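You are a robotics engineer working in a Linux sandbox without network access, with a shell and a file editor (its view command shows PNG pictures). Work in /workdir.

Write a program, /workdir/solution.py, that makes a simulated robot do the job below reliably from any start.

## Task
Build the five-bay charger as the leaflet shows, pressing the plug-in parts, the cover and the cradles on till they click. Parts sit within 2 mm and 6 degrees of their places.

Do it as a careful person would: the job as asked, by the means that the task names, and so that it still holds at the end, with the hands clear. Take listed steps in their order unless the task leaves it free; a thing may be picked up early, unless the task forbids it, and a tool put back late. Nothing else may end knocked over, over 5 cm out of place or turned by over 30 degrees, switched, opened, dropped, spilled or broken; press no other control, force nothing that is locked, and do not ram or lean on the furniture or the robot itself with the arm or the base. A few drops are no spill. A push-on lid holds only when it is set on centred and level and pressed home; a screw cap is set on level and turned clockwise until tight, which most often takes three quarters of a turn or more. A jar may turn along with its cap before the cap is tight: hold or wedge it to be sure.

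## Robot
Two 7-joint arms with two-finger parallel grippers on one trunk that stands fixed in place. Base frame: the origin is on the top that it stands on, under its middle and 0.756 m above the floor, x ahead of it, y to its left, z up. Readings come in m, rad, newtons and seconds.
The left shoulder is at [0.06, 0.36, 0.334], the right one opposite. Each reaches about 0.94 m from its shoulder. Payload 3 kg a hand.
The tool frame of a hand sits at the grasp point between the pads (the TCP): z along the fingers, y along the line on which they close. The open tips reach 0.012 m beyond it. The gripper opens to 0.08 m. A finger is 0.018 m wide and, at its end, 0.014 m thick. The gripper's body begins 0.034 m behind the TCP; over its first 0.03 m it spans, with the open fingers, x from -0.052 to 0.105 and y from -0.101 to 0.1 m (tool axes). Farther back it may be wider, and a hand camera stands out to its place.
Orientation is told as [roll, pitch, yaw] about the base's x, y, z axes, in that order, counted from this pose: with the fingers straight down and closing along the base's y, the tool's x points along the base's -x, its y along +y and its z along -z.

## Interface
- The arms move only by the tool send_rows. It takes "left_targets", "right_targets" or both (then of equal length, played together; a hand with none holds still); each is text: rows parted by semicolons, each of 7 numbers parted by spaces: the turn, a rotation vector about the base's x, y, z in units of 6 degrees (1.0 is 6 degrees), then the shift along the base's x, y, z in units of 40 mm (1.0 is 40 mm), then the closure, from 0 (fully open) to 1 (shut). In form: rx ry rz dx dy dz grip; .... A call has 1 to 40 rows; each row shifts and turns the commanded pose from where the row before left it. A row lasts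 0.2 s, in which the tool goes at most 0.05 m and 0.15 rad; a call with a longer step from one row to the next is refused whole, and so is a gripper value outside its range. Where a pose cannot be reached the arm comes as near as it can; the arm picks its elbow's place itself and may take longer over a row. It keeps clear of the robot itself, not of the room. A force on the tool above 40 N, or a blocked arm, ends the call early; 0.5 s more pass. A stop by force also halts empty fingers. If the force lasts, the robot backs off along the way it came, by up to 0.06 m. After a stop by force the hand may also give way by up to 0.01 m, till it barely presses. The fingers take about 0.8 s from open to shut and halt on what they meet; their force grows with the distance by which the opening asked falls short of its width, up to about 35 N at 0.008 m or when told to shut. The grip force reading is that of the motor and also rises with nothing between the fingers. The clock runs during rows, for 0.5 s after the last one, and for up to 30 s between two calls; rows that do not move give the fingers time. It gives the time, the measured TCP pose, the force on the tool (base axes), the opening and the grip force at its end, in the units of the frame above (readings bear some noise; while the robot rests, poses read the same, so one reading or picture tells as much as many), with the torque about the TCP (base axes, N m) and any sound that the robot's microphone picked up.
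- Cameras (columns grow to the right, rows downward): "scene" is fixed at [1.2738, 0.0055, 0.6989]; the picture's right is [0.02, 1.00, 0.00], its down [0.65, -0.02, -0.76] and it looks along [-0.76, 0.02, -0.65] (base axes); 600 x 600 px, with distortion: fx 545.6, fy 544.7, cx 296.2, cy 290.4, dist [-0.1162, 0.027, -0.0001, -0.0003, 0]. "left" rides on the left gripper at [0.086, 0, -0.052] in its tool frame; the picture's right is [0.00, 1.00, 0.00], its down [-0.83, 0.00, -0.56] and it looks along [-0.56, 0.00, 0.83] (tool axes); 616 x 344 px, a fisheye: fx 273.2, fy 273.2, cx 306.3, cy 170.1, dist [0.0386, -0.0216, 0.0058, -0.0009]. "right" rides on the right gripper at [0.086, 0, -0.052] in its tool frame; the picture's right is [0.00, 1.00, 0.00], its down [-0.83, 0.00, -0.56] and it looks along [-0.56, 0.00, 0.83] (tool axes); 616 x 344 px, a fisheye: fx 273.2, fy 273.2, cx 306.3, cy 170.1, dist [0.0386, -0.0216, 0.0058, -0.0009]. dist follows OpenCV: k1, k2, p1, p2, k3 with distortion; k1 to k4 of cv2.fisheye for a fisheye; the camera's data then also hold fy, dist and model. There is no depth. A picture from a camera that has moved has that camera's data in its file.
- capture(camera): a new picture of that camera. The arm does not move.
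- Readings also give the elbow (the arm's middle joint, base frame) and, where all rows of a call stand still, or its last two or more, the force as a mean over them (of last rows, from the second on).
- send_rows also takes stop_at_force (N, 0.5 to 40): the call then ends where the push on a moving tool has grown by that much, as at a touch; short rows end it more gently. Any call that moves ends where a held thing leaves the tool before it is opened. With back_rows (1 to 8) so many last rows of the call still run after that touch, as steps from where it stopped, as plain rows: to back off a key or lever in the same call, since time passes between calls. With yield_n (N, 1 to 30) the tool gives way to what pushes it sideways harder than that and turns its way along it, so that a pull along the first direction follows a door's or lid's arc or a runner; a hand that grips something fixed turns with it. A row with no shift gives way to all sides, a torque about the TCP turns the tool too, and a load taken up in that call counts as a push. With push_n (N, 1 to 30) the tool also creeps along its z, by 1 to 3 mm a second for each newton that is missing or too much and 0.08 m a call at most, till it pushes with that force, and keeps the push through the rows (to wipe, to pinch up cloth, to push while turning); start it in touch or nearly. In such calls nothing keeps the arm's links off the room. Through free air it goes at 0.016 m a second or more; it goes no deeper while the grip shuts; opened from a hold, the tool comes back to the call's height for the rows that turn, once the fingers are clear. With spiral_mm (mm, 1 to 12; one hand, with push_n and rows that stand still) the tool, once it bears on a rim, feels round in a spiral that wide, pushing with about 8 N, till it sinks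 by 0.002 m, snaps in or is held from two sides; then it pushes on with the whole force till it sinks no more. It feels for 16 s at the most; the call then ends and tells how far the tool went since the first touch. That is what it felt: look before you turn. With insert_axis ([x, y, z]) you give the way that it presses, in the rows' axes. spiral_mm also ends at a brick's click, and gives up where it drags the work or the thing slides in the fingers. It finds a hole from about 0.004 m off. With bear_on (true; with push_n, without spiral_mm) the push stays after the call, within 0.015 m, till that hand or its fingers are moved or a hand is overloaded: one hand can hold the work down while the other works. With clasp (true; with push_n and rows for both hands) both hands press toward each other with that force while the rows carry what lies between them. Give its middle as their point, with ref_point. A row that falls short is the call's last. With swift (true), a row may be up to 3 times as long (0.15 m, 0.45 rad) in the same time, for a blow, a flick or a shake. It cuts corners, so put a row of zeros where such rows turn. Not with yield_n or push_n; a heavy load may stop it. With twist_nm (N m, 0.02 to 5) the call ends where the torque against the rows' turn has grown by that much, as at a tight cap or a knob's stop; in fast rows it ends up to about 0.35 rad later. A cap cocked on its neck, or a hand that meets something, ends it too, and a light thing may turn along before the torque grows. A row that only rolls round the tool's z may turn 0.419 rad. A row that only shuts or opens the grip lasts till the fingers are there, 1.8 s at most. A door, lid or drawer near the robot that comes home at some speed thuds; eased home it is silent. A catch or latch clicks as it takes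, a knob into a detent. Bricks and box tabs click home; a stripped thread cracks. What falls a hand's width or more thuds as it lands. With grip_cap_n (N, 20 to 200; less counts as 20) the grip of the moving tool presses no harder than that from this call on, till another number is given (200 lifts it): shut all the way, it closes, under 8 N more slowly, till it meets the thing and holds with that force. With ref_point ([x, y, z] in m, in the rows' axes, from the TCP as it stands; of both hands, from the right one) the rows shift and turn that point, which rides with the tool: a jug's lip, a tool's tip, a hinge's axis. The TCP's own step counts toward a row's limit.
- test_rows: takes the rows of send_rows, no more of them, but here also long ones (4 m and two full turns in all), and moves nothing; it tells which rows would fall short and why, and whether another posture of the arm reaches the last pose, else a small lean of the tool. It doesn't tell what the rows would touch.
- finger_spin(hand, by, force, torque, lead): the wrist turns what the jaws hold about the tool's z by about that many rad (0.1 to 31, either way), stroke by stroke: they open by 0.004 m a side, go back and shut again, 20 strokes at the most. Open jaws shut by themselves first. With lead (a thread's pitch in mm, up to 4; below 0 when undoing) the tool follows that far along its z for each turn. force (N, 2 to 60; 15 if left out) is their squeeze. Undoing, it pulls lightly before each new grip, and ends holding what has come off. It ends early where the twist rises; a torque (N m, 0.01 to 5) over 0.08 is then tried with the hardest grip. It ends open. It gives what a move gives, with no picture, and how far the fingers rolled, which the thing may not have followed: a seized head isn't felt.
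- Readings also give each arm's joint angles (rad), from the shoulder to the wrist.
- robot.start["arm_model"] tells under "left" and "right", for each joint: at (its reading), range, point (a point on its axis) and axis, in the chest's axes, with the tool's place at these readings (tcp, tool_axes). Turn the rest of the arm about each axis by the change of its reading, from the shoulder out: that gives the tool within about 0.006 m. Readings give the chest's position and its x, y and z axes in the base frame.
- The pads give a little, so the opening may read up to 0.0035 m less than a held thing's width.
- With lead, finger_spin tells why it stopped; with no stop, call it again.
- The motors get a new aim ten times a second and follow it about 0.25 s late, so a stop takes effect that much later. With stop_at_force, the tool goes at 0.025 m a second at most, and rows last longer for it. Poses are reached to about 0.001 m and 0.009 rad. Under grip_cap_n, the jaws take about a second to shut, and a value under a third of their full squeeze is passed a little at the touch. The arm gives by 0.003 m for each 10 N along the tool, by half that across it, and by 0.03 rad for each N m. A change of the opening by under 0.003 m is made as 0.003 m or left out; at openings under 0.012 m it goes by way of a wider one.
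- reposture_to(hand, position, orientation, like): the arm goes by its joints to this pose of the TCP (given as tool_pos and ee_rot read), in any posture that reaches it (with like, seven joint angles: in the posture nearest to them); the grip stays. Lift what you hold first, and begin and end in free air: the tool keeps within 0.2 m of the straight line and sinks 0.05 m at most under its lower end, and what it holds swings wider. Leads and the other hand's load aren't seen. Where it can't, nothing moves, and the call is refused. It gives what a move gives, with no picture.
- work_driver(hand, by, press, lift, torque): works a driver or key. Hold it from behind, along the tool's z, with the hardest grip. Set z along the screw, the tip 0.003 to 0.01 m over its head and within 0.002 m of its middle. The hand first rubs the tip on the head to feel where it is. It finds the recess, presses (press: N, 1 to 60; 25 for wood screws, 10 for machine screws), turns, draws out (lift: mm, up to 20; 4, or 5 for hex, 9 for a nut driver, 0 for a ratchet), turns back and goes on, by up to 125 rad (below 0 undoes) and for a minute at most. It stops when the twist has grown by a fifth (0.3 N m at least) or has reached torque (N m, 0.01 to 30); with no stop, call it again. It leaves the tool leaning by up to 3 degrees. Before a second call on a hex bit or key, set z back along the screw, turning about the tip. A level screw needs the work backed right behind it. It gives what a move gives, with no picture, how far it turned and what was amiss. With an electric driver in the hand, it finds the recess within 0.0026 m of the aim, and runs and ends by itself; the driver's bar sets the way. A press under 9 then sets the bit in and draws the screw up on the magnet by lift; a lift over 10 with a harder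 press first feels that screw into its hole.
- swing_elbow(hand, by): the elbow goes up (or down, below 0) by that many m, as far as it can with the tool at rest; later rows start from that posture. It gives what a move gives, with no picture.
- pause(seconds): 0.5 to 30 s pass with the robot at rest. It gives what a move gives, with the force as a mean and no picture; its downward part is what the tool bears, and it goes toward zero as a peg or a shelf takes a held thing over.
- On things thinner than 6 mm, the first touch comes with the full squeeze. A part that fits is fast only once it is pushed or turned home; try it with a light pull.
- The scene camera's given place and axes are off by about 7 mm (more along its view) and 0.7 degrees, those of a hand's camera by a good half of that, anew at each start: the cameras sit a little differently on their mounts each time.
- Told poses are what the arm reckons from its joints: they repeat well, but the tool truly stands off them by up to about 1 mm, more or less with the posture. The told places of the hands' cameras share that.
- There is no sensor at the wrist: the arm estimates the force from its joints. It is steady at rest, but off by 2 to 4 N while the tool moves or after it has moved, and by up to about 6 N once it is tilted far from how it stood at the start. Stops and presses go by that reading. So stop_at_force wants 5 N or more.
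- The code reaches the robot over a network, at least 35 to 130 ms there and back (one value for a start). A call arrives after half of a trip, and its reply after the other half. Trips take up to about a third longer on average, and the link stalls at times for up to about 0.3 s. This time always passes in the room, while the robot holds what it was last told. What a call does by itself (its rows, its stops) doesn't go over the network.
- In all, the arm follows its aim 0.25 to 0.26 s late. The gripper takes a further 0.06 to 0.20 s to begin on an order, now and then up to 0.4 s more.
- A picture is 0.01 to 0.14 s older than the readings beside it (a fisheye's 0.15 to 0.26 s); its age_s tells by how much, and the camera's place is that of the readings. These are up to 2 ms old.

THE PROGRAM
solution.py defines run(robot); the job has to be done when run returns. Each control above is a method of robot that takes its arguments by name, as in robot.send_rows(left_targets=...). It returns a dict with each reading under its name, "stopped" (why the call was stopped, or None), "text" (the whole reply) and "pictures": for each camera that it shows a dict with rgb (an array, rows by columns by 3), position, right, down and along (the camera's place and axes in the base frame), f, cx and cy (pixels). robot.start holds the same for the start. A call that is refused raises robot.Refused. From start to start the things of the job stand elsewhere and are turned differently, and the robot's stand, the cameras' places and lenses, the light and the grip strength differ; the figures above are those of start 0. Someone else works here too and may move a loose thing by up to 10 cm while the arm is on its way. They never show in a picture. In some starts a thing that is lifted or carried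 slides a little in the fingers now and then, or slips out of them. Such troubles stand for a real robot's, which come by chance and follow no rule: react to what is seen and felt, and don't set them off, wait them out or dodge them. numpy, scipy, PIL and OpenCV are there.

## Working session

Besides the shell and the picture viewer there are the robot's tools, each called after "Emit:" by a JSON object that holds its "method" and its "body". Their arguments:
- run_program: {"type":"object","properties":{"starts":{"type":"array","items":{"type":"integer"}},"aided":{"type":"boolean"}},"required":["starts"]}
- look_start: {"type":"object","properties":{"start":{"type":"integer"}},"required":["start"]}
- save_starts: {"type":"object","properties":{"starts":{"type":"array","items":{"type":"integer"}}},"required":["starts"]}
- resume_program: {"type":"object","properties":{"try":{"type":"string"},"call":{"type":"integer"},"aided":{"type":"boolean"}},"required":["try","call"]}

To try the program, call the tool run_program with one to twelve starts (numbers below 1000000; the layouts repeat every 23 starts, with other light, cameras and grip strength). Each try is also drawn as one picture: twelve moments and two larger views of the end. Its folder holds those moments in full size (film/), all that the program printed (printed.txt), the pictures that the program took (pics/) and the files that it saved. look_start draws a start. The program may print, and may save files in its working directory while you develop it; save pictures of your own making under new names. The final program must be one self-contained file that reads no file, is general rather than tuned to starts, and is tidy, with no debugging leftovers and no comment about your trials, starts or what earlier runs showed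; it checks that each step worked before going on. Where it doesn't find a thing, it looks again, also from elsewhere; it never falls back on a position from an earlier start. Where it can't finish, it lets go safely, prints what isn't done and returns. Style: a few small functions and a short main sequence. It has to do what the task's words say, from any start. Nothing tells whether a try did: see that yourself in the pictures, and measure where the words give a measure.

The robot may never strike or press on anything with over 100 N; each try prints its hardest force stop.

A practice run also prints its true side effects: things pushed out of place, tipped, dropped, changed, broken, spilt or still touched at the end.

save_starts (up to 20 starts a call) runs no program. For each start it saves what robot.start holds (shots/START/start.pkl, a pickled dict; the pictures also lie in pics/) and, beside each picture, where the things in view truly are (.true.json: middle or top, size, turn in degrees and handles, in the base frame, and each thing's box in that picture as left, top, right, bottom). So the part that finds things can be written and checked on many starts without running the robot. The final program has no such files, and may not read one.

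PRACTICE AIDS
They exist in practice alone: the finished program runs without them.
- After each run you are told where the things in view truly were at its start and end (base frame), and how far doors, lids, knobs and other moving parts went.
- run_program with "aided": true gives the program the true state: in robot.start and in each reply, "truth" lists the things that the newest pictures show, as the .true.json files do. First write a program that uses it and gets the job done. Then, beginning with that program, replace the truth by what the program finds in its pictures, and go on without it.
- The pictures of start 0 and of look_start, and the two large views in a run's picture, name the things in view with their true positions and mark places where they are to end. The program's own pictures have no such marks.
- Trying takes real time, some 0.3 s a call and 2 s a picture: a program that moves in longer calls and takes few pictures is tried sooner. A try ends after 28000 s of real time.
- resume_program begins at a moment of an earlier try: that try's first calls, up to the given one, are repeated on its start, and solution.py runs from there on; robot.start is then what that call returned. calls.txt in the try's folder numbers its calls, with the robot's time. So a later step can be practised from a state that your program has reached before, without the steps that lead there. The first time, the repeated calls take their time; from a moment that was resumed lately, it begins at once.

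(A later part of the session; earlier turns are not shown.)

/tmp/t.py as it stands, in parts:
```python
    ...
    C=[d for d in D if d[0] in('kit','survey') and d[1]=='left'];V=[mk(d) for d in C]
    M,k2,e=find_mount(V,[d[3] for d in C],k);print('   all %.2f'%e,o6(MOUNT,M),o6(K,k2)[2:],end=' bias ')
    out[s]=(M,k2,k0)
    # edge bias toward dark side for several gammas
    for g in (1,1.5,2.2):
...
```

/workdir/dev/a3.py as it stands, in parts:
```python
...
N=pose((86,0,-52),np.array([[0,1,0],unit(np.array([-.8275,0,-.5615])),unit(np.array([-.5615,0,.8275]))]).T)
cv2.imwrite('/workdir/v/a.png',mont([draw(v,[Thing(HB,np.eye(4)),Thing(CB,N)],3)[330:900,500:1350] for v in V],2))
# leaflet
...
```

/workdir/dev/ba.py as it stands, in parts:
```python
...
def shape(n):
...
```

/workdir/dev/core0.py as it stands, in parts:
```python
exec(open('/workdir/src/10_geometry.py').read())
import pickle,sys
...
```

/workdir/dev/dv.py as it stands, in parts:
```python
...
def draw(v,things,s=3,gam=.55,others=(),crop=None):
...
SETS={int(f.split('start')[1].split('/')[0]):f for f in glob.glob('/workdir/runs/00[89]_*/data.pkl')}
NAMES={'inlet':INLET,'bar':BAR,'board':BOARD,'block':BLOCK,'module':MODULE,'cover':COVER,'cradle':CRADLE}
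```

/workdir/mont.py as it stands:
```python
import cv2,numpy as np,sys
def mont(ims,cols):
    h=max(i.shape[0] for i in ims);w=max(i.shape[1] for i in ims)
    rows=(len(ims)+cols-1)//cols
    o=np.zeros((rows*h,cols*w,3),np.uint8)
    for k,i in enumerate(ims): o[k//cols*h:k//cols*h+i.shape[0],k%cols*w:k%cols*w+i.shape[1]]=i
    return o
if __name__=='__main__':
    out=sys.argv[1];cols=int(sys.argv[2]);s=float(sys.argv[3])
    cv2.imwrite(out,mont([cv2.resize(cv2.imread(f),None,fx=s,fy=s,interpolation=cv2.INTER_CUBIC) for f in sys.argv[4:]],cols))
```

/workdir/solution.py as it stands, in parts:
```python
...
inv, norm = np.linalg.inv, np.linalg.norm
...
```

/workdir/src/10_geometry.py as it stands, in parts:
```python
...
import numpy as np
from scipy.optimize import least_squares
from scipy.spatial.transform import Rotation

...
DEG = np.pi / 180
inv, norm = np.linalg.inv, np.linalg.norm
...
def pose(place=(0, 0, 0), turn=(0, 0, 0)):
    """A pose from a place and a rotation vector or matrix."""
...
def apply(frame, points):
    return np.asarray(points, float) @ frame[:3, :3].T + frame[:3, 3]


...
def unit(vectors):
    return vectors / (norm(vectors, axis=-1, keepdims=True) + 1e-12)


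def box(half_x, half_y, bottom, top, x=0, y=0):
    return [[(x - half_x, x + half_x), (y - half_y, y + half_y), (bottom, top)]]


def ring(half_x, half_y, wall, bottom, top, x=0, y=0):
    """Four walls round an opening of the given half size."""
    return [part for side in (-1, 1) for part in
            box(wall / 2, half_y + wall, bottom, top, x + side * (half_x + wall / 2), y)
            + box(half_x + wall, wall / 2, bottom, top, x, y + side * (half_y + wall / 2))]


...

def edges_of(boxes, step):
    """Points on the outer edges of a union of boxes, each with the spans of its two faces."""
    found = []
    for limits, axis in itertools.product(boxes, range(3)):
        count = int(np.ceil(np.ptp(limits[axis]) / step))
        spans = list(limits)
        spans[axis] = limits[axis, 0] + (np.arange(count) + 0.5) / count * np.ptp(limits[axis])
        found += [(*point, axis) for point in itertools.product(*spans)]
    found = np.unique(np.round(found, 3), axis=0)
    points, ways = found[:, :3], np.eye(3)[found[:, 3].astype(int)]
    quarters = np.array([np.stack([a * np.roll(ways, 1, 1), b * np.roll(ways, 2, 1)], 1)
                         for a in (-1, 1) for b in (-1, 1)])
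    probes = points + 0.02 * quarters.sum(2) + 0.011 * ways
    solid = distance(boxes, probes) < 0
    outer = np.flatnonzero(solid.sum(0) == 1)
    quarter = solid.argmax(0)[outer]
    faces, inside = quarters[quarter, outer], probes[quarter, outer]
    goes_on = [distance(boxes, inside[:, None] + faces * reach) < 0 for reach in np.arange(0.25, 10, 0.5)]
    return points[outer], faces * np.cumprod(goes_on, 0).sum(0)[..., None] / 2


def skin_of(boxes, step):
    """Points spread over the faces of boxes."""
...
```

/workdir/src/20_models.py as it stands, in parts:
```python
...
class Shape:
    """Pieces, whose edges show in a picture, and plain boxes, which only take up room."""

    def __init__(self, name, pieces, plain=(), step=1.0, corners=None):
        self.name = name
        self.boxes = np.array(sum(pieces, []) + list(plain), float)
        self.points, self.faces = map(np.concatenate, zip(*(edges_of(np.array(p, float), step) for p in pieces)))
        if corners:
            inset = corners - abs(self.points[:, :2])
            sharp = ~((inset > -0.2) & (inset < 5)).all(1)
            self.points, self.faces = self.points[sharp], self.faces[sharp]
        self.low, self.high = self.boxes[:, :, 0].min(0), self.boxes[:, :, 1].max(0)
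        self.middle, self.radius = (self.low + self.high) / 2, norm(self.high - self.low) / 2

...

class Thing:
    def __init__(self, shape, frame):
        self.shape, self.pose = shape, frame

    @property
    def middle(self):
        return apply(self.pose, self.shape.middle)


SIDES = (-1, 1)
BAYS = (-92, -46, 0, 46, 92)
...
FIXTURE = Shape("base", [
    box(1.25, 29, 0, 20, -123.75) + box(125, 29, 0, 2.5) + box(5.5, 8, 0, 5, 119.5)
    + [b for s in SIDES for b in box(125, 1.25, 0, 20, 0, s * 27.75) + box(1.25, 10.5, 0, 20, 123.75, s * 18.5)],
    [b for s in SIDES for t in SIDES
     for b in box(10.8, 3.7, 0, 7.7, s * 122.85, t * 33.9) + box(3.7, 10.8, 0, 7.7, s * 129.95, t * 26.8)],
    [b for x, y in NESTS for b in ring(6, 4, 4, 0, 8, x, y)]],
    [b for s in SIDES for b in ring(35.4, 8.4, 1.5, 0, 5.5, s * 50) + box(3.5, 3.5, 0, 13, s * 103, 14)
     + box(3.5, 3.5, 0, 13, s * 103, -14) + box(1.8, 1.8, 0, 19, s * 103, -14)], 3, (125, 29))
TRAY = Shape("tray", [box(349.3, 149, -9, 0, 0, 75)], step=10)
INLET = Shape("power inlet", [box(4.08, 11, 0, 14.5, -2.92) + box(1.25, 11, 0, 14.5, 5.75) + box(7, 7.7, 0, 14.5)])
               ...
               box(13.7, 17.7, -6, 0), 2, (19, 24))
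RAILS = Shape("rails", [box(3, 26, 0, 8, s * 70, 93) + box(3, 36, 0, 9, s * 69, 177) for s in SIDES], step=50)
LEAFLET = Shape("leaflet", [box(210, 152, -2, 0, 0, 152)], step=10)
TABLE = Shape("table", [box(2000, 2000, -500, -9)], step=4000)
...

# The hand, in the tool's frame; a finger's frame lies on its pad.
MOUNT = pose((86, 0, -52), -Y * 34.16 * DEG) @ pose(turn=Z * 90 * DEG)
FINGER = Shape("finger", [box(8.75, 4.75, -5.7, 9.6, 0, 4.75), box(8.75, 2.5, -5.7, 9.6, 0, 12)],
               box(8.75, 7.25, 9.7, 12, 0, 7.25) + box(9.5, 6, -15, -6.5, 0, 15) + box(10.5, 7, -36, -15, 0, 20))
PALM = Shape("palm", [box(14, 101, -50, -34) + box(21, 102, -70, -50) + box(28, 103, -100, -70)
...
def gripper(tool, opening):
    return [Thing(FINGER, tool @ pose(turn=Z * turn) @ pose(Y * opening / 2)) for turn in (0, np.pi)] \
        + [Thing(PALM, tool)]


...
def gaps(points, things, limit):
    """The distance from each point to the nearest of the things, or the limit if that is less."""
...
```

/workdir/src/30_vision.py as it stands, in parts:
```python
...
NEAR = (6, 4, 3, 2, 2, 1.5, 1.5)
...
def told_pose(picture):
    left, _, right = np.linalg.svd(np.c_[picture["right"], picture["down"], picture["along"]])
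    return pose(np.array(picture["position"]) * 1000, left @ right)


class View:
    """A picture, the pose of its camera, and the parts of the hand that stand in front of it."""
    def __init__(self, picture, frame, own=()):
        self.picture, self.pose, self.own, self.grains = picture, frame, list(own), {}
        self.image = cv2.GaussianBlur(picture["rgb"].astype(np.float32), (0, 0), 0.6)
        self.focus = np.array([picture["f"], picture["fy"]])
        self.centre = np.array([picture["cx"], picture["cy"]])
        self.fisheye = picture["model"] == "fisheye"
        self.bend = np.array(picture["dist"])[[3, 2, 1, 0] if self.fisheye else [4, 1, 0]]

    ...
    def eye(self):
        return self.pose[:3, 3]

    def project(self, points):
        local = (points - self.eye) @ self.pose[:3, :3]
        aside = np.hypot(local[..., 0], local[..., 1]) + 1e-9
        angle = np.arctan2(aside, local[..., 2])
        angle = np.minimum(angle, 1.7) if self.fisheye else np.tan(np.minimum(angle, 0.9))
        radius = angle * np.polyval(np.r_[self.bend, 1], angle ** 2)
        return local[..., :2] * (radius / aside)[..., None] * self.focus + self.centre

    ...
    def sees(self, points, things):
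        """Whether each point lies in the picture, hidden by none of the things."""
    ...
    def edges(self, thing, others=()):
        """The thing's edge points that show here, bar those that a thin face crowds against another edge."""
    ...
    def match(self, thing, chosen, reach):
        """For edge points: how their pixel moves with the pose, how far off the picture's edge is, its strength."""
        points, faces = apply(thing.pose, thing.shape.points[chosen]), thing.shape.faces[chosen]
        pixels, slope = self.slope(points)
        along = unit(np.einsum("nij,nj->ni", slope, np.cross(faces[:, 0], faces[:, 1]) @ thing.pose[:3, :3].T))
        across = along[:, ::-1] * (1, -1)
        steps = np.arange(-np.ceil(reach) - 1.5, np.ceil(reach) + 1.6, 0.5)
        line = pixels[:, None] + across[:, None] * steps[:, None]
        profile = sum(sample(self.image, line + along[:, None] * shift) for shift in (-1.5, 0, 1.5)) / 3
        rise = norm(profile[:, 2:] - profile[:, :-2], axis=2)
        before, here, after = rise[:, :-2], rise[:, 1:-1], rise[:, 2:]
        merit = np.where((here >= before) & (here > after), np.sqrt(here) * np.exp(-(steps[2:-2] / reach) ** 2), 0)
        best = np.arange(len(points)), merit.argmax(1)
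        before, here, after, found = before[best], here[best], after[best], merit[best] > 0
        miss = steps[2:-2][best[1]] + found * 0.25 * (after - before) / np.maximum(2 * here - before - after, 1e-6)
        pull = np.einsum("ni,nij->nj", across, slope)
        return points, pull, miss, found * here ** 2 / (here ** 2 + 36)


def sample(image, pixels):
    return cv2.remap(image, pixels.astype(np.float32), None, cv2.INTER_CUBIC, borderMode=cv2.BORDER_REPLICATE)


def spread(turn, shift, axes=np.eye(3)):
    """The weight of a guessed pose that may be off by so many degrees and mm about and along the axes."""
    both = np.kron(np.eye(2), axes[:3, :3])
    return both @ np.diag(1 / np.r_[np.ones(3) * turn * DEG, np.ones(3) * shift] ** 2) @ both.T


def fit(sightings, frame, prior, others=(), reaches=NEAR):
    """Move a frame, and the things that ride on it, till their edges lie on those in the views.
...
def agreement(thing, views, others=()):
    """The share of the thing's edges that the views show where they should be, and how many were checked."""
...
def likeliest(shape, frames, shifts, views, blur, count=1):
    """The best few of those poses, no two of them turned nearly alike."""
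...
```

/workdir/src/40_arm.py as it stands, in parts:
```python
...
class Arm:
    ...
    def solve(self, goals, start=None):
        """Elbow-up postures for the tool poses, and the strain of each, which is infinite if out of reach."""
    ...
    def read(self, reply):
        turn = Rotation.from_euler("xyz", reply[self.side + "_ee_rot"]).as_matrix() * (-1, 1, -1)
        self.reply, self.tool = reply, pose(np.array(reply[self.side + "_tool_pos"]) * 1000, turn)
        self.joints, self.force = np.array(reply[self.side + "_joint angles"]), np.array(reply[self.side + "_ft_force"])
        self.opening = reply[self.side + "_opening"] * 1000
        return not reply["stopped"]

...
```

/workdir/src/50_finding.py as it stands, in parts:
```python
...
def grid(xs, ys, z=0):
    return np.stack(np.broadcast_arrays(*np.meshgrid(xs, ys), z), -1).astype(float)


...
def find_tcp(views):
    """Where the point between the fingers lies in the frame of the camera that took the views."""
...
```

```bash
cd /workdir && python3 - <<'E'
p='/workdir/src/30_vision.py';s=open(p).read()
s=s.replace('''        self.image = cv2.GaussianBlur(picture["rgb"].astype(np.float32), (0, 0), 0.6)
''','''        self.light = cv2.GaussianBlur((picture["rgb"] / np.float32(255)) ** 2.2, (0, 0), 0.7)
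        self.image = 255 * self.light ** (1 / 2.2)
''')
s=s.replace("profile = sum(sample(self.image,","profile = sum(sample(self.light,")
s=s.replace('''        merit = np.where((here >= before) & (here > after), np.sqrt(here) * np.exp(-(steps[2:-2] / reach) ** 2), 0)
        best = np.arange(len(points)), merit.argmax(1)
        before, here, after, found = before[best], here[best], after[best], merit[best] > 0
        miss = steps[2:-2][best[1]] + found * 0.25 * (after - before) / np.maximum(2 * here - before - after, 1e-6)
        pull = np.einsum("ni,nij->nj", across, slope)
        return points, pull, miss, found * here ** 2 / (here ** 2 + 36)
''','''        contrast = ((here >= before) & (here > after)) * here / np.sqrt(abs(profile[:, 2:-2]).mean(2) + 0.005)
        best = np.arange(len(points)), (np.sqrt(contrast) * np.exp(-(steps[2:-2] / reach) ** 2)).argmax(1)
        before, here, after, contrast = before[best], here[best], after[best], contrast[best]
        miss = steps[2:-2][best[1]] + (contrast > 0) * (after - before) / np.maximum(8 * here - 4 * (before + after), 1e-9)
        return points, np.einsum("ni,nij->nj", across, slope), miss, contrast ** 2 / (contrast ** 2 + 0.05 ** 2)
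''')
open(p,'w').write(s)
E
cat >> dev/dv.py <<'E'
def face_offsets(groups,reach=2.5):
    """groups: list of lists of (view,thing,others) sharing one rigid pose; least squares for face plane shifts"""
    sh=groups[0][0][1].shape;keys={};idx=np.zeros((len(sh.points),2),int)
    for i,(p,f) in enumerate(zip(sh.points,sh.faces)):
        for k in (0,1):
            a=abs(f[k]).argmax();idx[i,k]=keys.setdefault(('xyz'[a],round(float(p[a]),2)),len(keys))
    n=len(keys);H=np.eye(n)*3;g=np.zeros(n)
    for G in groups:
        A=[];b=[];w=[]
        for v,th,ot in G:
            c=v.edges(th,ot)
            if not len(c): continue
            P,pull,miss,st=v.match(th,c,reach);r=np.zeros((len(c),n+6));r[:,n:]=np.c_[np.cross(P-G[0][1].pose[:3,3],pull),pull]
            for k in (0,1): r[np.arange(len(c)),idx[c,k]]+=((abs(unit(sh.faces[c,k]))@th.pose[:3,:3].T)*pull).sum(1)
            A.append(r);b.append(miss);w.append(st**2/(1+(miss/1.2)**2)**2)
        A=np.concatenate(A);b=np.concatenate(b);w=np.concatenate(w);h=A.T@(A*w[:,None]);e=A.T@(w*b);hi=inv(h[n:,n:]+spread(.5,2))
        H+=h[:n,:n]-h[:n,n:]@hi@h[n:,:n];g+=e[:n]-h[:n,n:]@hi@e[n:]
    x=np.linalg.solve(H,g)
    print(sh.name,' '.join('%s%g>%.2f'%(*k,k[1]+x[i]) for k,i in sorted(keys.items()) if H[i,i]>40))
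E
python3 - <<'E'
s=open('/tmp/t.py').read()
s=s[:s.index('    # edge bias')].replace(",end=' bias ')",")")+'''    print('      ',*[find_tcp([mk(d)])-inv(M)[:3,3] for d in D if d[0]=='finger'])
    GR.append([(View(d[2],np.eye(4)),f,gripper(pose(inv(M)[:3,3],MOUNT[:3,:3].T),d[4])[1-i:2-i]) for d in D[3:9]+[d for d in D if d[0]=='finger'] for i,f in enumerate(gripper(inv(M),d[4])[:2])])
face_offsets(GR)
pickle.dump(out,open('dev/cal.pkl','wb'))
'''
open('/workdir/dev/cal.py','w').write(s.replace('out={}','out={};GR=[]'))
E
python3 dev/cal.py
```

```text
2 1.7s 0.54 [-0.39 -0.45  0.03  0.88  1.81 -2.81] [0.18 0.26 0.55 1.  ]
   all 0.74 [-0.37 -0.49  0.04  0.92  1.84 -2.7 ] [0.17 0.31 0.54 0.8 ]
       [0.2  0.36 0.57] [-0.01  0.53  0.24] [ 0.   -0.05 -0.01]
3 1.5s 0.74 [-0.14 -0.1   0.17 -3.34  0.2   6.49] [-0.57 -0.37 -0.54  0.4 ]
   all 0.75 [-0.12 -0.05 -0.1  -3.43 -0.06  6.42] [-0.32 -0.06 -0.39  0.62]
       [0.15 0.24 0.05] [ 0.15  0.23 -0.35] [0.06 0.07 0.03]
4 1.5s 0.58 [-0.79 -0.15 -0.13 -2.99 -4.53  3.94] [-0.1   0.23 -0.82  0.44]
   all 0.71 [-0.72 -0.18 -0.14 -2.97 -4.52  3.99] [-0.06  0.41 -0.96  0.44]
       [-0.    0.12  0.67] [-0.05  0.41  0.18] [-0.07 -0.07  0.  ]
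5 1.5s 0.67 [-0.4  -0.22  0.25 -3.77 -0.46 -2.88] [ 0.16  0.51 -0.51  1.17]
   all 0.71 [-0.37 -0.24  0.24 -3.75 -0.44 -2.86] [ 0.18  0.5  -0.77  1.08]
       [-0.02 -0.39  0.33] [-0.01  0.45 -0.45] [-0.01  0.04 -0.02]
6 1.5s 0.48 [-0.1  -0.16  0.02 -6.05  0.04  4.81] [-0.27 -0.84 -0.09 -0.25]
   all 0.62 [-0.03 -0.2   0.01 -6.03  0.05  5.03] [-0.27 -0.77 -0.44 -0.38]
       [-0.08  0.11  0.78] [ 0.02  0.18 -0.36] [-0.04  0.02  0.22]
8 1.6s 0.48 [-0.2  -0.09  0.06 -1.17 -1.37  5.4 ] [-0.03 -0.34 -0.08  0.55]
   all 0.59 [-0.19 -0.12  0.12 -1.15 -1.28  5.45] [-0.09 -0.05 -0.35  0.52]
       [-0.01 -0.31  0.51] [-0.06  0.25 -0.18] [-0.03 -0.04  0.05]
9 1.5s 0.62 [-0.18 -0.15 -0.26 -0.14  7.63 -0.03] [ 0.48  0.25 -0.14  0.31]
   all 0.72 [-0.18 -0.11 -0.14 -0.2   7.79 -0.06] [0.39 0.31 0.13 0.25]
       [ 0.16  0.21 -0.48] [0.03 0.71 0.2 ] [-0.02  0.02 -0.02]
13 1.5s 0.48 [-0.14 -0.08  0.44 -1.23 -1.95 -3.56] [-0.5  -0.32 -1.53  1.25]
   all 0.77 [-0.15 -0.12  0.32 -1.23 -2.13 -3.47] [-0.38  0.   -1.56  1.26]
       [-0.46  0.79  1.17] [-0.18  0.45 -0.3 ] [-0.05 -0.    0.14]
14 1.5s 0.69 [-0.32 -0.46  0.09  4.04  1.46  0.04] [ 0.04  0.55 -0.36  0.96]
   all 0.81 [-0.32 -0.48  0.07  4.07  1.53  0.09] [ 0.08  0.72 -0.25  1.13]
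       [0.11 0.36 0.12] [ 0.07  0.4  -0.2 ] [ 0.06 -0.16  0.1 ]
17 1.4s 0.62 [ 0.06 -0.23 -0.08 -0.12 -0.16 -0.23] [ 0.03 -0.19  0.09  0.95]
   all 0.82 [ 0.09 -0.17 -0.09 -0.12 -0.05 -0.28] [ 0.02 -0.29  0.27  0.86]
       [ 0.09 -0.56  0.79] [ 0.1   0.36 -0.46] [ 0.1  -0.12  0.04]
finger x-8.75>-8.77 x8.75>8.97 y0>-0.02 y9.5>9.45 y14.5>14.31 z-5.7>-5.59 z9.6>9.41
```

```bash
cd /workdir && python3 - <<'E'
p='/workdir/src/20_models.py';s=open(p).read()
s=s.replace('''[box(8.75, 4.75, -5.7, 9.6, 0, 4.75), box(8.75, 2.5, -5.7, 9.6, 0, 12)]''','''[box(8.85, 4.75, -5.6, 9.4, 0, 4.75), box(8.85, 2.4, -5.6, 9.4, 0, 11.9)]''')
s=s.replace("box(8.75, 7.25, 9.7, 12, 0, 7.25) + ","box(5, 7, 9.4, 11.5, 0, 7.2) + ")
s=s.replace('''class Thing:''','''class Part(Shape):
    """A shape to be built in: its colour, which of its directions may point up at rest, and its seats."""

    def __init__(self, name, colour, ups, seats, pieces, plain=(), twofold=False, **options):
        super().__init__(name, pieces, plain, **options)
        self.colour, self.ups, self.seats = colour, unit(np.array(ups, float)), [pose(seat) for seat in seats]
        self.twins = [pose(turn=Z * turn) for turn in (0, np.pi)[:1 + twofold]]
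        self.skin = skin_of(self.boxes, self.radius / 4)


class Thing:''')
a=s.index('INLET = ');b=s.index('RAILS = ')
s=s[:a]+s[b:]
s=s.replace('''
# The hand, in''','''
INLET = Part("power inlet", "blue", [Z, X, -X, Y], [(120.9, 0, 5)],
             [box(4.08, 11, 0, 14.5, -2.92) + box(1.25, 11, 0, 14.5, 5.75) + box(7, 7.7, 0, 14.5)])
BAR = Part("ballast bar", "grey", [Z, Y], [(s * 50, 0, 2.5) for s in SIDES], [box(35, 8, 0, 10)], twofold=True, step=2)
BOARD = Part("circuit board", "green", [Z], [(0, 0, 13)],
             [box(109, 20, 0, 1.6), box(7.3, 5.3, 1.6, 8.6, -23, -11)] + [box(7.3, 5.3, 1.6, 8.6, x, 6) for x in BAYS],
             step=2.5)
MODULE = Part("controller module", "grey", [Z, -Z, Y, X, (0, 6, 4.8), (6, 0, 6.8)], [(-23, -11, 21.6)],
              [box(11, 7, 0, 8), box(5, 3, -5, 0)], box(4, 2, -6, 0), twofold=True)
BLOCK = Part("contact block", "orange", [Y, X, Z], [(x, 6, 21.6) for x in BAYS],
             [box(7, 6, 0, 10), box(5, 3, -5, 0), box(0.7, 0.7, 10, 18.3, -3.25) + box(0.7, 0.7, 10, 18.3, 3.25)],
             box(4, 2, -6, 0), twofold=True)
COVER = Part("cover", "grey", [Z], [(0, 0, 20)],
             [ring(122.5, 26.5, 2.5, 0, 15) + [b for x in BAYS for b in ring(14, 18, 10, 12.5, 15, x)]
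              + [b for s in SIDES for b in box(5, 28, 12.5, 15, s * 119)]],
             [b for s in SIDES for b in box(120, 0.7, -5, 0, 0, s * 25.5)], step=3, corners=(125, 29))
CRADLE = Part("cradle", "black", [Z, X, -X, Y, -Y, (0, 1, -4.4)], [(x, 0, 35) for x in BAYS],
              [ring(16.5, 21.5, 2.5, 0, 12.5) + box(19, 24, 0, 2) + box(16, 1.25, 0, 23, 0, 22.75)],
              box(13.7, 17.7, -6, 0), step=2, corners=(19, 24))

# The hand, in''')
s=s.replace("box(3, 36, 0, 9, s * 69, 177)","box(3, 36, 0, 4, s * 69, 177)")
open(p,'w').write(s)
E
cat > src/55_parts.py <<'E'


def tint(colours, name):
    """How surely, from 0 to 1, each colour is the named one."""
    red, green, blue = np.moveaxis(np.log(np.maximum(colours, 0) + 8), -1, 0)
    bright, neutral = colours.mean(-1), 3 - 10 * abs(blue - red + 0.05)
    tests = {"orange": (10 * (red - green) - 1.5, 10 * (green - blue) - 1),
             "blue": (10 * (blue + 0.6 * red - 1.6 * green) - 0.7, 10 * (blue - red) - 2),
             "green": (10 * (green - red) - 0.5, 10 * (green - blue)),
             "black": (neutral, (105 - bright) / 60),
             "grey": (neutral, (bright - 35) / 30)}
    return np.clip(np.minimum(*tests[name]), 0, 1)


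def cues(part, cells, views, things):
    """A map of where such a part may lie: its colour, and corners that no known thing accounts for."""
    total, count = 0, 0.3
    for view in views:
        shown = view.sees(cells.reshape(-1, 3), things).reshape(cells.shape[:2]).astype(np.float32)
        shown = cv2.erode(shown, np.ones((3, 3))) * (200 / norm(cells - view.eye, axis=-1)) ** 2
        colours = sample(view.image, view.project(cells))
        cue = tint(colours, part.colour)
        if part.colour == "grey":
            down, right = np.gradient(np.log(np.maximum(colours, 0).mean(2) + 20))
            doubled = (shown > 0) * cue * (right + 1j * down) ** 2 / (right ** 2 + down ** 2 + 0.002)
            cue = gaussian_filter(abs(doubled), 3) - 0.8 * abs(gaussian_filter(doubled, 3))
        total, count = total + shown * cue, count + shown
    return gaussian_filter(total / count, part.radius / 6)


def floor_under(points, things):
    """The height of whatever lies level under each point."""
    heights = np.full(points.shape[:-1], TABLE.high[2])
    for thing in things:
        local = apply(inv(thing.pose), points)
        for (xs, ys, zs) in thing.shape.boxes if thing.pose[2, 2] > 0.99 and thing.shape.high[2] < 30 else ():
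            over = (local[..., 0] > xs[0]) & (local[..., 0] < xs[1]) & (local[..., 1] > ys[0]) & (local[..., 1] < ys[1])
            heights[over] = np.maximum(heights[over], zs[1] + thing.pose[2, 3])
    return heights


def lying(part, up, heading):
    """The pose, about its middle, of a part that lies with the given direction up."""
    return pose(turn=Z * heading) @ pose(turn=Rotation.align_vectors([Z], [up])[0].as_matrix()) @ pose(-part.middle)


def merit(thing, views, things):
    """How well the views bear a part out, in its edges and its colour."""
    part = thing.shape
    points = apply(thing.pose, part.points + 0.2 * part.faces.sum(1))[::3]
    colours = [sample(view.image, view.project(points)[None])[0, view.sees(points, things)] for view in views]
    share = tint(np.concatenate(colours), part.colour).sum() / (sum(map(len, colours)) + 1)
    return agreement(thing, views, things)[0] * min(1, 0.4 + share)


def recognise(part, spot, views, things, leaning):
    """The part that best explains the views, lying near the spot either flat or leaning, and its merit."""
    rim = spot + grid(*[np.linspace(-0.7, 0.7, 3) * part.radius] * 2).reshape(-1, 3)
    views = sorted(views, key=lambda view: -view.sees(rim, things).mean() * unit(view.eye - spot)[2] / norm(view.eye - spot))[:4]
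    things = [t for t in things if norm(t.middle - spot) < t.shape.radius + part.radius + 60]
    headings = np.arange(0, 360 / len(part.twins), 12 if part.radius < 35 else 6) * DEG
    leans = [np.array([np.cos(way), np.sin(way), 0]) * lean * DEG
             for lean in (17, 34) for way in np.arange(0, 360, 1020 / lean) * DEG] if leaning else [Z * 0]
    frames = np.array([pose(spot, lean) @ lying(part, up, heading)
                       for lean in leans for up in part.ups[:1 if leaning else None] for heading in headings])
    span = np.arange(-2 * int(part.radius), 2 * int(part.radius) + 1)
    floor = floor_under(spot + grid(span, span), things)
    shifts = np.tile(grid(*[np.linspace(-0.55, 0.55, 15) * part.radius] * 2).reshape(-1, 3), (len(frames), 1, 1))
    for frame, moves in zip(frames, shifts):
        hull = apply(frame, part.hull)
        column, row = np.moveaxis((0.85 * (hull - spot) + moves[:, None] - span[0] + 0.5).astype(int)[..., :2], -1, 0)
        moves[:, 2] = (floor[row, column] - hull[:, 2]).max(1)
    reach = max(3, 0.1 * part.radius * views[0].focus[0] / norm(views[0].eye - spot))
    options = []
    for frame in likeliest(part, frames, shifts, views, 0.05 * part.radius, 5):
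        thing = Thing(part, frame)
        start, prior = pose(thing.middle), spread(10, 3) if leaning else spread((1, 1, 10), (5, 5, 0.3))
        end, _ = fit([(view, thing) for view in views], start, prior, things, np.geomspace(reach, 1.5, 6))
        thing.pose = end @ inv(start) @ frame
        options.append((merit(thing, views, things) - 0.03 * leaning, thing))
    return max(options, key=lambda option: option[0])


def find_parts(part, count, cells, views, things):
    """Up to count such parts among the cells, the surest first."""
    cells = cells + Z * (np.ptp(part.boxes[0, 2]) / 2 + (10 if part.radius > 100 else 0))
    cue, options = cues(part, cells, views, things), []
    for _ in range(count + 7):
        peak = np.unravel_index(cue.argmax(), cue.shape)
        if cue[peak] < 0.03 or sum(score > 0.65 for score, _ in options) >= count:
            break
        known = things + [thing for score, thing in options if score > 0.55]
        best = recognise(part, cells[peak], views, known, False)
        if best[0] < 0.65 and cue[peak] > 0.3:
            best = max(best, recognise(part, cells[peak], views, known, True), key=lambda option: option[0])
        LOG.append((part.name, cells[peak], cue[peak], best))
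        cue[norm(cells - cells[peak], axis=-1) < 0.7 * part.radius] = 0
        if best[0] > 0.55:
            cue[gaps(cells, [best[1]], 6) < 5] = 0
        options.append(best)
    found = []
    for score, thing in sorted(options, key=lambda option: -option[0]):
        if score > 0.42 and gaps(thing.middle[None], [Thing(part.solid, t.pose) for t in found], 9)[0] > 2:
            thing.score = score
            found.append(thing)
    return found[:count]
LOG=[]
E
python3 - <<'E'
p='/workdir/src/20_models.py';s=open(p).read()
s=s.replace('''        self.skin = skin_of(self.boxes, self.radius / 4)
''','''        self.solid = Shape(name, [[np.c_[self.low, self.high]]], step=300)
        skin = np.unique(skin_of(self.boxes, self.radius / 4).round(1), axis=0)
        sides = ConvexHull(skin).equations
        self.hull = skin[(skin @ sides[:, :3].T + sides[:, 3]).max(1) > -0.1]
''')
open(p,'w').write(s)
p='/workdir/src/10_geometry.py';s=open(p).read()
s=s.replace("from scipy.optimize import least_squares\n","from scipy.ndimage import gaussian_filter\nfrom scipy.optimize import least_squares\nfrom scipy.spatial import ConvexHull\n")
open(p,'w').write(s)
E
cat > dev/rec1.py <<'E'
exec(open('/workdir/dev/dv.py').read())
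CAL=pickle.load(open('/workdir/dev/cal.pkl','rb'));I=np.eye(4)
def load(s):
    T,D=pickle.load(open(SETS[s],'rb'));M,K,k0=CAL[s];V={}
    for tag,c,p,tool,o in D:
        if c=='left' and tag not in('park','finger'):
            v=View(p,inv(K)@tool@M,gripper(inv(M),o));L=[Thing(FIXTURE,I),Thing(TRAY,I)]
            f,_=fit([(v,t) for t in L],v.pose,spread(.12,.5),reaches=NEAR[1:]);v.pose=v.pose@inv(f)@v.pose;V.setdefault(tag,[]).append(v)
    V['scene']=[View(D[0][2],inv(k0)@told_pose(D[0][2]))]
    return [(NAMES[t['name'].split()[-1]],apply(inv(K),np.array(t['centre'])*1000),t['yaw']-np.arctan2(K[1,0],K[0,0])/DEG,t['tilt']) for t in T],V
def cmp(th,P):
    p=min([p for p in P if p[0] is th.shape],key=lambda p:norm(p[1]-th.middle));m=360/len(th.shape.twins)
    dy=(np.arctan2(th.pose[1,0],th.pose[0,0])/DEG-p[2]+m/2)%m-m/2;dt=np.arccos(np.clip(th.pose[2,2],-1,1))/DEG-p[3]
    bad=norm(th.middle-p[1])>2.5 or abs(dy)>6 or abs(dt)>6
    return '%.2f'%th.score+(' !![%s dy%.0f dt%.0f t%d]'%((th.middle-p[1]).round(1),dy,dt,p[3]) if bad else ''),np.r_[th.middle-p[1],dy,dt]
if __name__=='__main__':
  for s in map(int,sys.argv[1:]):
    P,V=load(s);things=[Thing(x,I) for x in (FIXTURE,TRAY,RAILS)];cells=grid(np.arange(-440,440,2),np.arange(-180,260,2));print('==',s)
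    for part in (BOARD,COVER,CRADLE,INLET,BLOCK,BAR,MODULE):
        t=time.time();LOG.clear();F=find_parts(part,len(part.seats),cells,V['survey']+V['scene'],things);things+=F
        print('  %s %.0fs %d/%d'%(part.name[-6:],time.time()-t,len(F),len(part.seats)),*[cmp(th,P)[0] for th in F],'| cues',' '.join('%.2f:%.2f'%(l[2],l[3][0]) for l in LOG) if len(LOG)>len(F) else '')
    pickle.dump([(t.shape.name,t.pose) for t in things[3:]],open(f'/workdir/dev/found{s}.pkl','wb'))
E
export OMP_NUM_THREADS=1 OPENBLAS_NUM_THREADS=1; python3 dev/rec1.py 4 5 > /tmp/o1 2>&1 & python3 dev/rec1.py 9 2 > /tmp/o2 2>&1; wait; cat /tmp/o1 /tmp/o2
```

```text
== 4
   board 3s 1/1 0.71 | cues 
  cover 7s 1/1 0.63 | cues 0.17:0.63 0.16:0.26 0.15:0.28 0.14:0.27 0.14:0.33 0.13:0.24 0.12:0.29 0.12:0.34
  cradle 13s 5/5 0.81 0.78 0.76 0.65 0.60 | cues 0.84:0.76 0.79:0.78 0.78:0.65 0.77:0.60 0.76:0.81 0.58:0.13 0.57:0.38 0.56:0.23 0.56:0.27 0.55:0.31 0.55:0.13 0.55:0.31
   inlet 2s 1/1 0.85 | cues 
   block 9s 5/5 0.69 0.60 0.53 !![[-0.4  1.1  0.8] dy8 dt0 t90] 0.53 !![[-0.7  0.9  0.9] dy78 dt-1 t90] 0.47 !![[-0.1 -2.2  0.1] dy74 dt1 t90] | cues 0.79:0.69 0.79:0.53 0.76:0.60 0.71:0.53 0.71:0.47 0.57:0.13 0.56:0.13 0.56:0.11 0.55:0.13 0.55:0.12 0.55:0.13 0.55:0.15
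  st bar 4s 2/2 0.65 !![[-3.6 -4.9  0.2] dy-1 dt0 t0] 0.65 !![[-10.3   6.8  -0. ] dy-0 dt0 t0] | cues 0.26:0.31 0.19:0.65 0.18:0.65 0.17:0.38 0.15:0.28 0.15:0.44 0.14:0.34 0.13:0.42 0.12:0.41
  module 2s 1/1 0.65 | cues 
== 5
   board 2s 1/1 0.71 | cues 
  cover 7s 1/1 0.57 | cues 0.15:0.57 0.14:0.24 0.12:0.13 0.11:0.19 0.11:0.21 0.11:0.20 0.10:0.19 0.10:0.20
  cradle 15s 5/5 0.68 0.64 0.62 !![[ 0.  -1.5 -4. ] dy1 dt169 t0] 0.54 0.45 | cues 0.87:0.64 0.85:0.68 0.83:0.62 0.83:0.45 0.79:0.32 0.79:0.31 0.78:0.34 0.78:0.54 0.78:0.43 0.76:0.40 0.76:0.39 0.72:0.25
   inlet 2s 1/1 0.73 | cues 
   block 10s 5/5 0.59 0.58 0.55 0.46 !![[ 0.9 -2.9  0.7] dy2 dt0 t90] 0.44 | cues 0.81:0.55 0.80:0.43 0.80:0.44 0.79:0.59 0.78:0.58 0.49:0.44 0.39:0.33 0.38:0.42 0.36:0.45 0.35:0.46 0.34:0.39 0.33:0.36
  st bar 4s 2/2 0.68 0.66 | cues 0.19:0.25 0.18:0.49 0.15:0.53 0.13:0.54 0.12:0.68 0.12:0.38 0.10:0.66
  module 5s 1/1 0.60 | cues 0.37:0.60 0.25:0.39 0.22:0.45 0.22:0.35 0.21:0.38 0.21:0.46 0.17:0.29 0.17:0.29
== 9
   board 2s 1/1 0.70 | cues 
  cover 6s 1/1 0.51 | cues 0.17:0.43 0.16:0.51 0.13:0.18 0.13:0.33 0.13:0.22 0.12:0.25 0.11:0.19 0.11:0.31
  cradle 14s 5/5 0.70 0.65 0.65 0.58 0.58 | cues 0.85:0.65 0.81:0.58 0.80:0.58 0.77:0.70 0.73:0.30 0.72:0.32 0.71:0.65 0.69:0.36 0.69:0.25 0.69:0.38 0.68:0.31 0.62:0.47
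   inlet 2s 1/1 0.74 | cues 
   block 9s 3/5 0.58 0.47 !![[-0.4 -0.2  1.7] dy-83 dt-0 t90] 0.45 !![[3.  0.5 0.9] dy2 dt-1 t90] | cues 0.77:0.43 0.73:0.47 0.70:0.40 0.66:0.36 0.66:0.58 0.51:0.17 0.46:0.17 0.43:0.18 0.42:0.37 0.39:0.25 0.39:0.45 0.39:0.22
  st bar 4s 2/2 0.65 !![[-5.8 -4.6  1.3] dy-1 dt0 t0] 0.49 !![[ 8.9  2.  10.9] dy-0 dt1 t0] | cues 0.25:0.24 0.20:0.65 0.17:0.42 0.16:0.38 0.15:0.23 0.15:0.28 0.13:0.49 0.12:0.31 0.12:0.28
  module 6s 1/1 0.53 | cues 0.36:0.52 0.33:0.39 0.32:0.53 0.29:0.43 0.28:0.29 0.26:0.52 0.25:0.52 0.25:0.34
== 2
   board 3s 1/1 0.66 | cues 
  cover 7s 1/1 0.62 !![[ 1.5  0.6 -1.9] dy-0 dt0 t0] | cues 0.16:0.62 0.15:0.22 0.15:0.19 0.13:0.23 0.13:0.24 0.12:0.17 0.12:0.21 0.12:0.21
  cradle 13s 5/5 0.75 0.74 0.67 0.61 0.60 | cues 0.84:0.75 0.83:0.60 0.83:0.61 0.80:0.67 0.75:0.74 0.64:0.33 0.61:0.38 0.61:0.34 0.61:0.39 0.58:0.41 0.57:0.38 0.55:0.39
   inlet 2s 1/1 0.76 | cues 
   block 10s 5/5 0.57 0.56 0.56 0.53 !![[ 0.7 -2.3  0.7] dy-2 dt36 t79] 0.50 !![[ 1.8 -3.7  0.4] dy-17 dt-0 t90] | cues 0.80:0.56 0.79:0.57 0.76:0.53 0.70:0.56 0.68:0.50 0.41:0.32 0.40:0.08 0.40:0.08 0.39:0.53 0.39:0.44 0.38:0.11 0.38:0.09
  st bar 4s 2/2 0.62 !![[-2.2 10.8  0.4] dy1 dt0 t0] 0.60 !![[-2.6 -4.1  0.6] dy-0 dt0 t0] | cues 0.29:0.22 0.19:0.60 0.18:0.28 0.16:0.52 0.15:0.42 0.15:0.62 0.14:0.25 0.14:0.19 0.14:0.33
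  module 2s 1/1 0.66 | cues 
```

```bash
cd /workdir && python3 - <<'E'
import re
p='/workdir/src/10_geometry.py';s=open(p).read()
s=s.replace("count = int(np.ceil(np.ptp(limits[axis]) / step))","count = int(np.ceil(np.ptp(limits[axis]) ** 0.6 * density))").replace("def edges_of(boxes, step)","def edges_of(boxes, density)")
open(p,'w').write(s)
p='/workdir/src/20_models.py';s=open(p).read()
s=s.replace("step=1.0, corners","density=2.0, corners").replace("float), step)","float), density)").replace(", 3, (125, 29))",", 1.0, (125, 29))")
s=s.replace("step=10)","density=1)").replace(", step=2)",")").replace("step=2.5)","density=1.2)").replace("step=3,","density=1.2,").replace("step=2,","")
s=re.sub(r"step=\d\d+","density=0.01",s).replace(",  corners",", corners")
open(p,'w').write(s)
E
cat > dev/rec2.py <<'E'
__name__='x';exec(open('/workdir/dev/rec1.py').read())
R=[]
for s in map(int,sys.argv[1:]):
    P,V=load(s);print('==',s,end='')
    fixed=[Thing(x,I) for x in (FIXTURE,TRAY,RAILS)]+[Thing(p[0],pose(p[1],Z*p[2]*DEG)@pose(-p[0].middle)) for p in P if p[0] in(BOARD,COVER)]
    for i in V:
        if isinstance(i,str): continue
        part,c=P[i][:2];r=np.arange(-24,25,2)*(1+(part.radius>20));cells=grid(c[0]+r,c[1]+r);LOG.clear()
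        F=find_parts(part,1,cells,V[i],fixed)
        print(' |',part.name[-5:],*[cmp(th,P)[0] for th in F],end='')
        th=F[0] if F else max([l[3] for l in LOG],key=lambda o:o[0])[1] if LOG else None
        if th: th.score=getattr(th,'score',0);R.append((s,i,part.name,th.pose,th.score,cmp(th,P)))
    print()
pickle.dump(R,open(f'/tmp/rec2_{sys.argv[1]}.pkl','wb'))
E
cat > dev/par.sh <<'E'
export OMP_NUM_THREADS=1 OPENBLAS_NUM_THREADS=1; python3 $1 2 3 4 5 6 > /tmp/o1 2>&1 & python3 $1 8 9 13 14 17 > /tmp/o2 2>&1; wait; cat /tmp/o1 /tmp/o2
E
bash dev/par.sh dev/rec2.py
```

```text
== 2 | inlet 0.61 | radle 0.71 | radle 0.62 | t bar 0.71 | block | block 0.59 | odule 0.46
== 3 | inlet 0.72 | radle 0.57 | radle 0.60 !![[-2.4 -0.8  0.6] dy0 dt1 t0] | t bar 0.66 | block 0.70 | block 0.61 !![[ 1.   0.1 -0. ] dy-50 dt0 t90] | odule 0.55
== 4 | inlet 0.60 | radle 0.65 | radle 0.60 | t bar 0.61 | block 0.61 | block | odule 0.57
== 5 | inlet 0.68 | radle 0.59 | radle | t bar 0.52 | block 0.60 | block 0.59 | odule 0.59
== 6 | inlet 0.75 | radle 0.56 | radle 0.66 | t bar 0.71 | block | block | odule 0.64
== 8 | inlet 0.62 | radle 0.50 | radle 0.44 !![[ 2.3 -1.4  0.7] dy-0 dt0 t0] | t bar 0.60 | block | block 0.55 | odule 0.46 !![[ 0.6  0.  -0. ] dy32 dt-1 t90]
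== 9 | inlet 0.78 | radle 0.59 | radle 0.42 | t bar 0.63 | block | block | odule 0.44
== 13 | inlet 0.46 !![[-1.4 -0.6  0.9] dy0 dt12 t0] | radle 0.68 | radle 0.65 | t bar 0.63 | block 0.50 | block | odule 0.46
== 14 | inlet 0.75 | radle 0.58 | radle 0.78 | t bar 0.70 | block 0.65 | block 0.62 | odule 0.51 !![[ 0.1 -0.8 -0.5] dy0 dt10 t0]
== 17 | inlet 0.59 | radle 0.59 | radle 0.58 | t bar 0.57 | block | block 0.60 | odule 0.46
```

```bash
cd /workdir && cat > dev/rec3.py <<'E'
__name__='x';exec(open('/workdir/dev/rec1.py').read())
R=pickle.load(open('/tmp/rec2_2.pkl','rb'))+pickle.load(open('/tmp/rec2_8.pkl','rb'));ims=[];C={}
for s,i,n,F,sc,c in R:
    if eval(sys.argv[1]):
        if s not in C: C[s]=load(s)
        P,V=C[s];th=Thing(P[i][0],F);z=3 if th.shape.radius<20 else 1.4
        im=mont([draw(v,[th],z,gam=.7,crop=(th.middle,100)) for v in V[i]],3);cv2.putText(im,f'{s} {sc:.2f}',(2,14),0,.5,(0,255,255),1);ims.append(im)
cv2.imwrite('/workdir/v/a.png',mont(ims[:15],3))
E
python3 dev/rec3.py "sc<.47"
```

```text
(no output)
```

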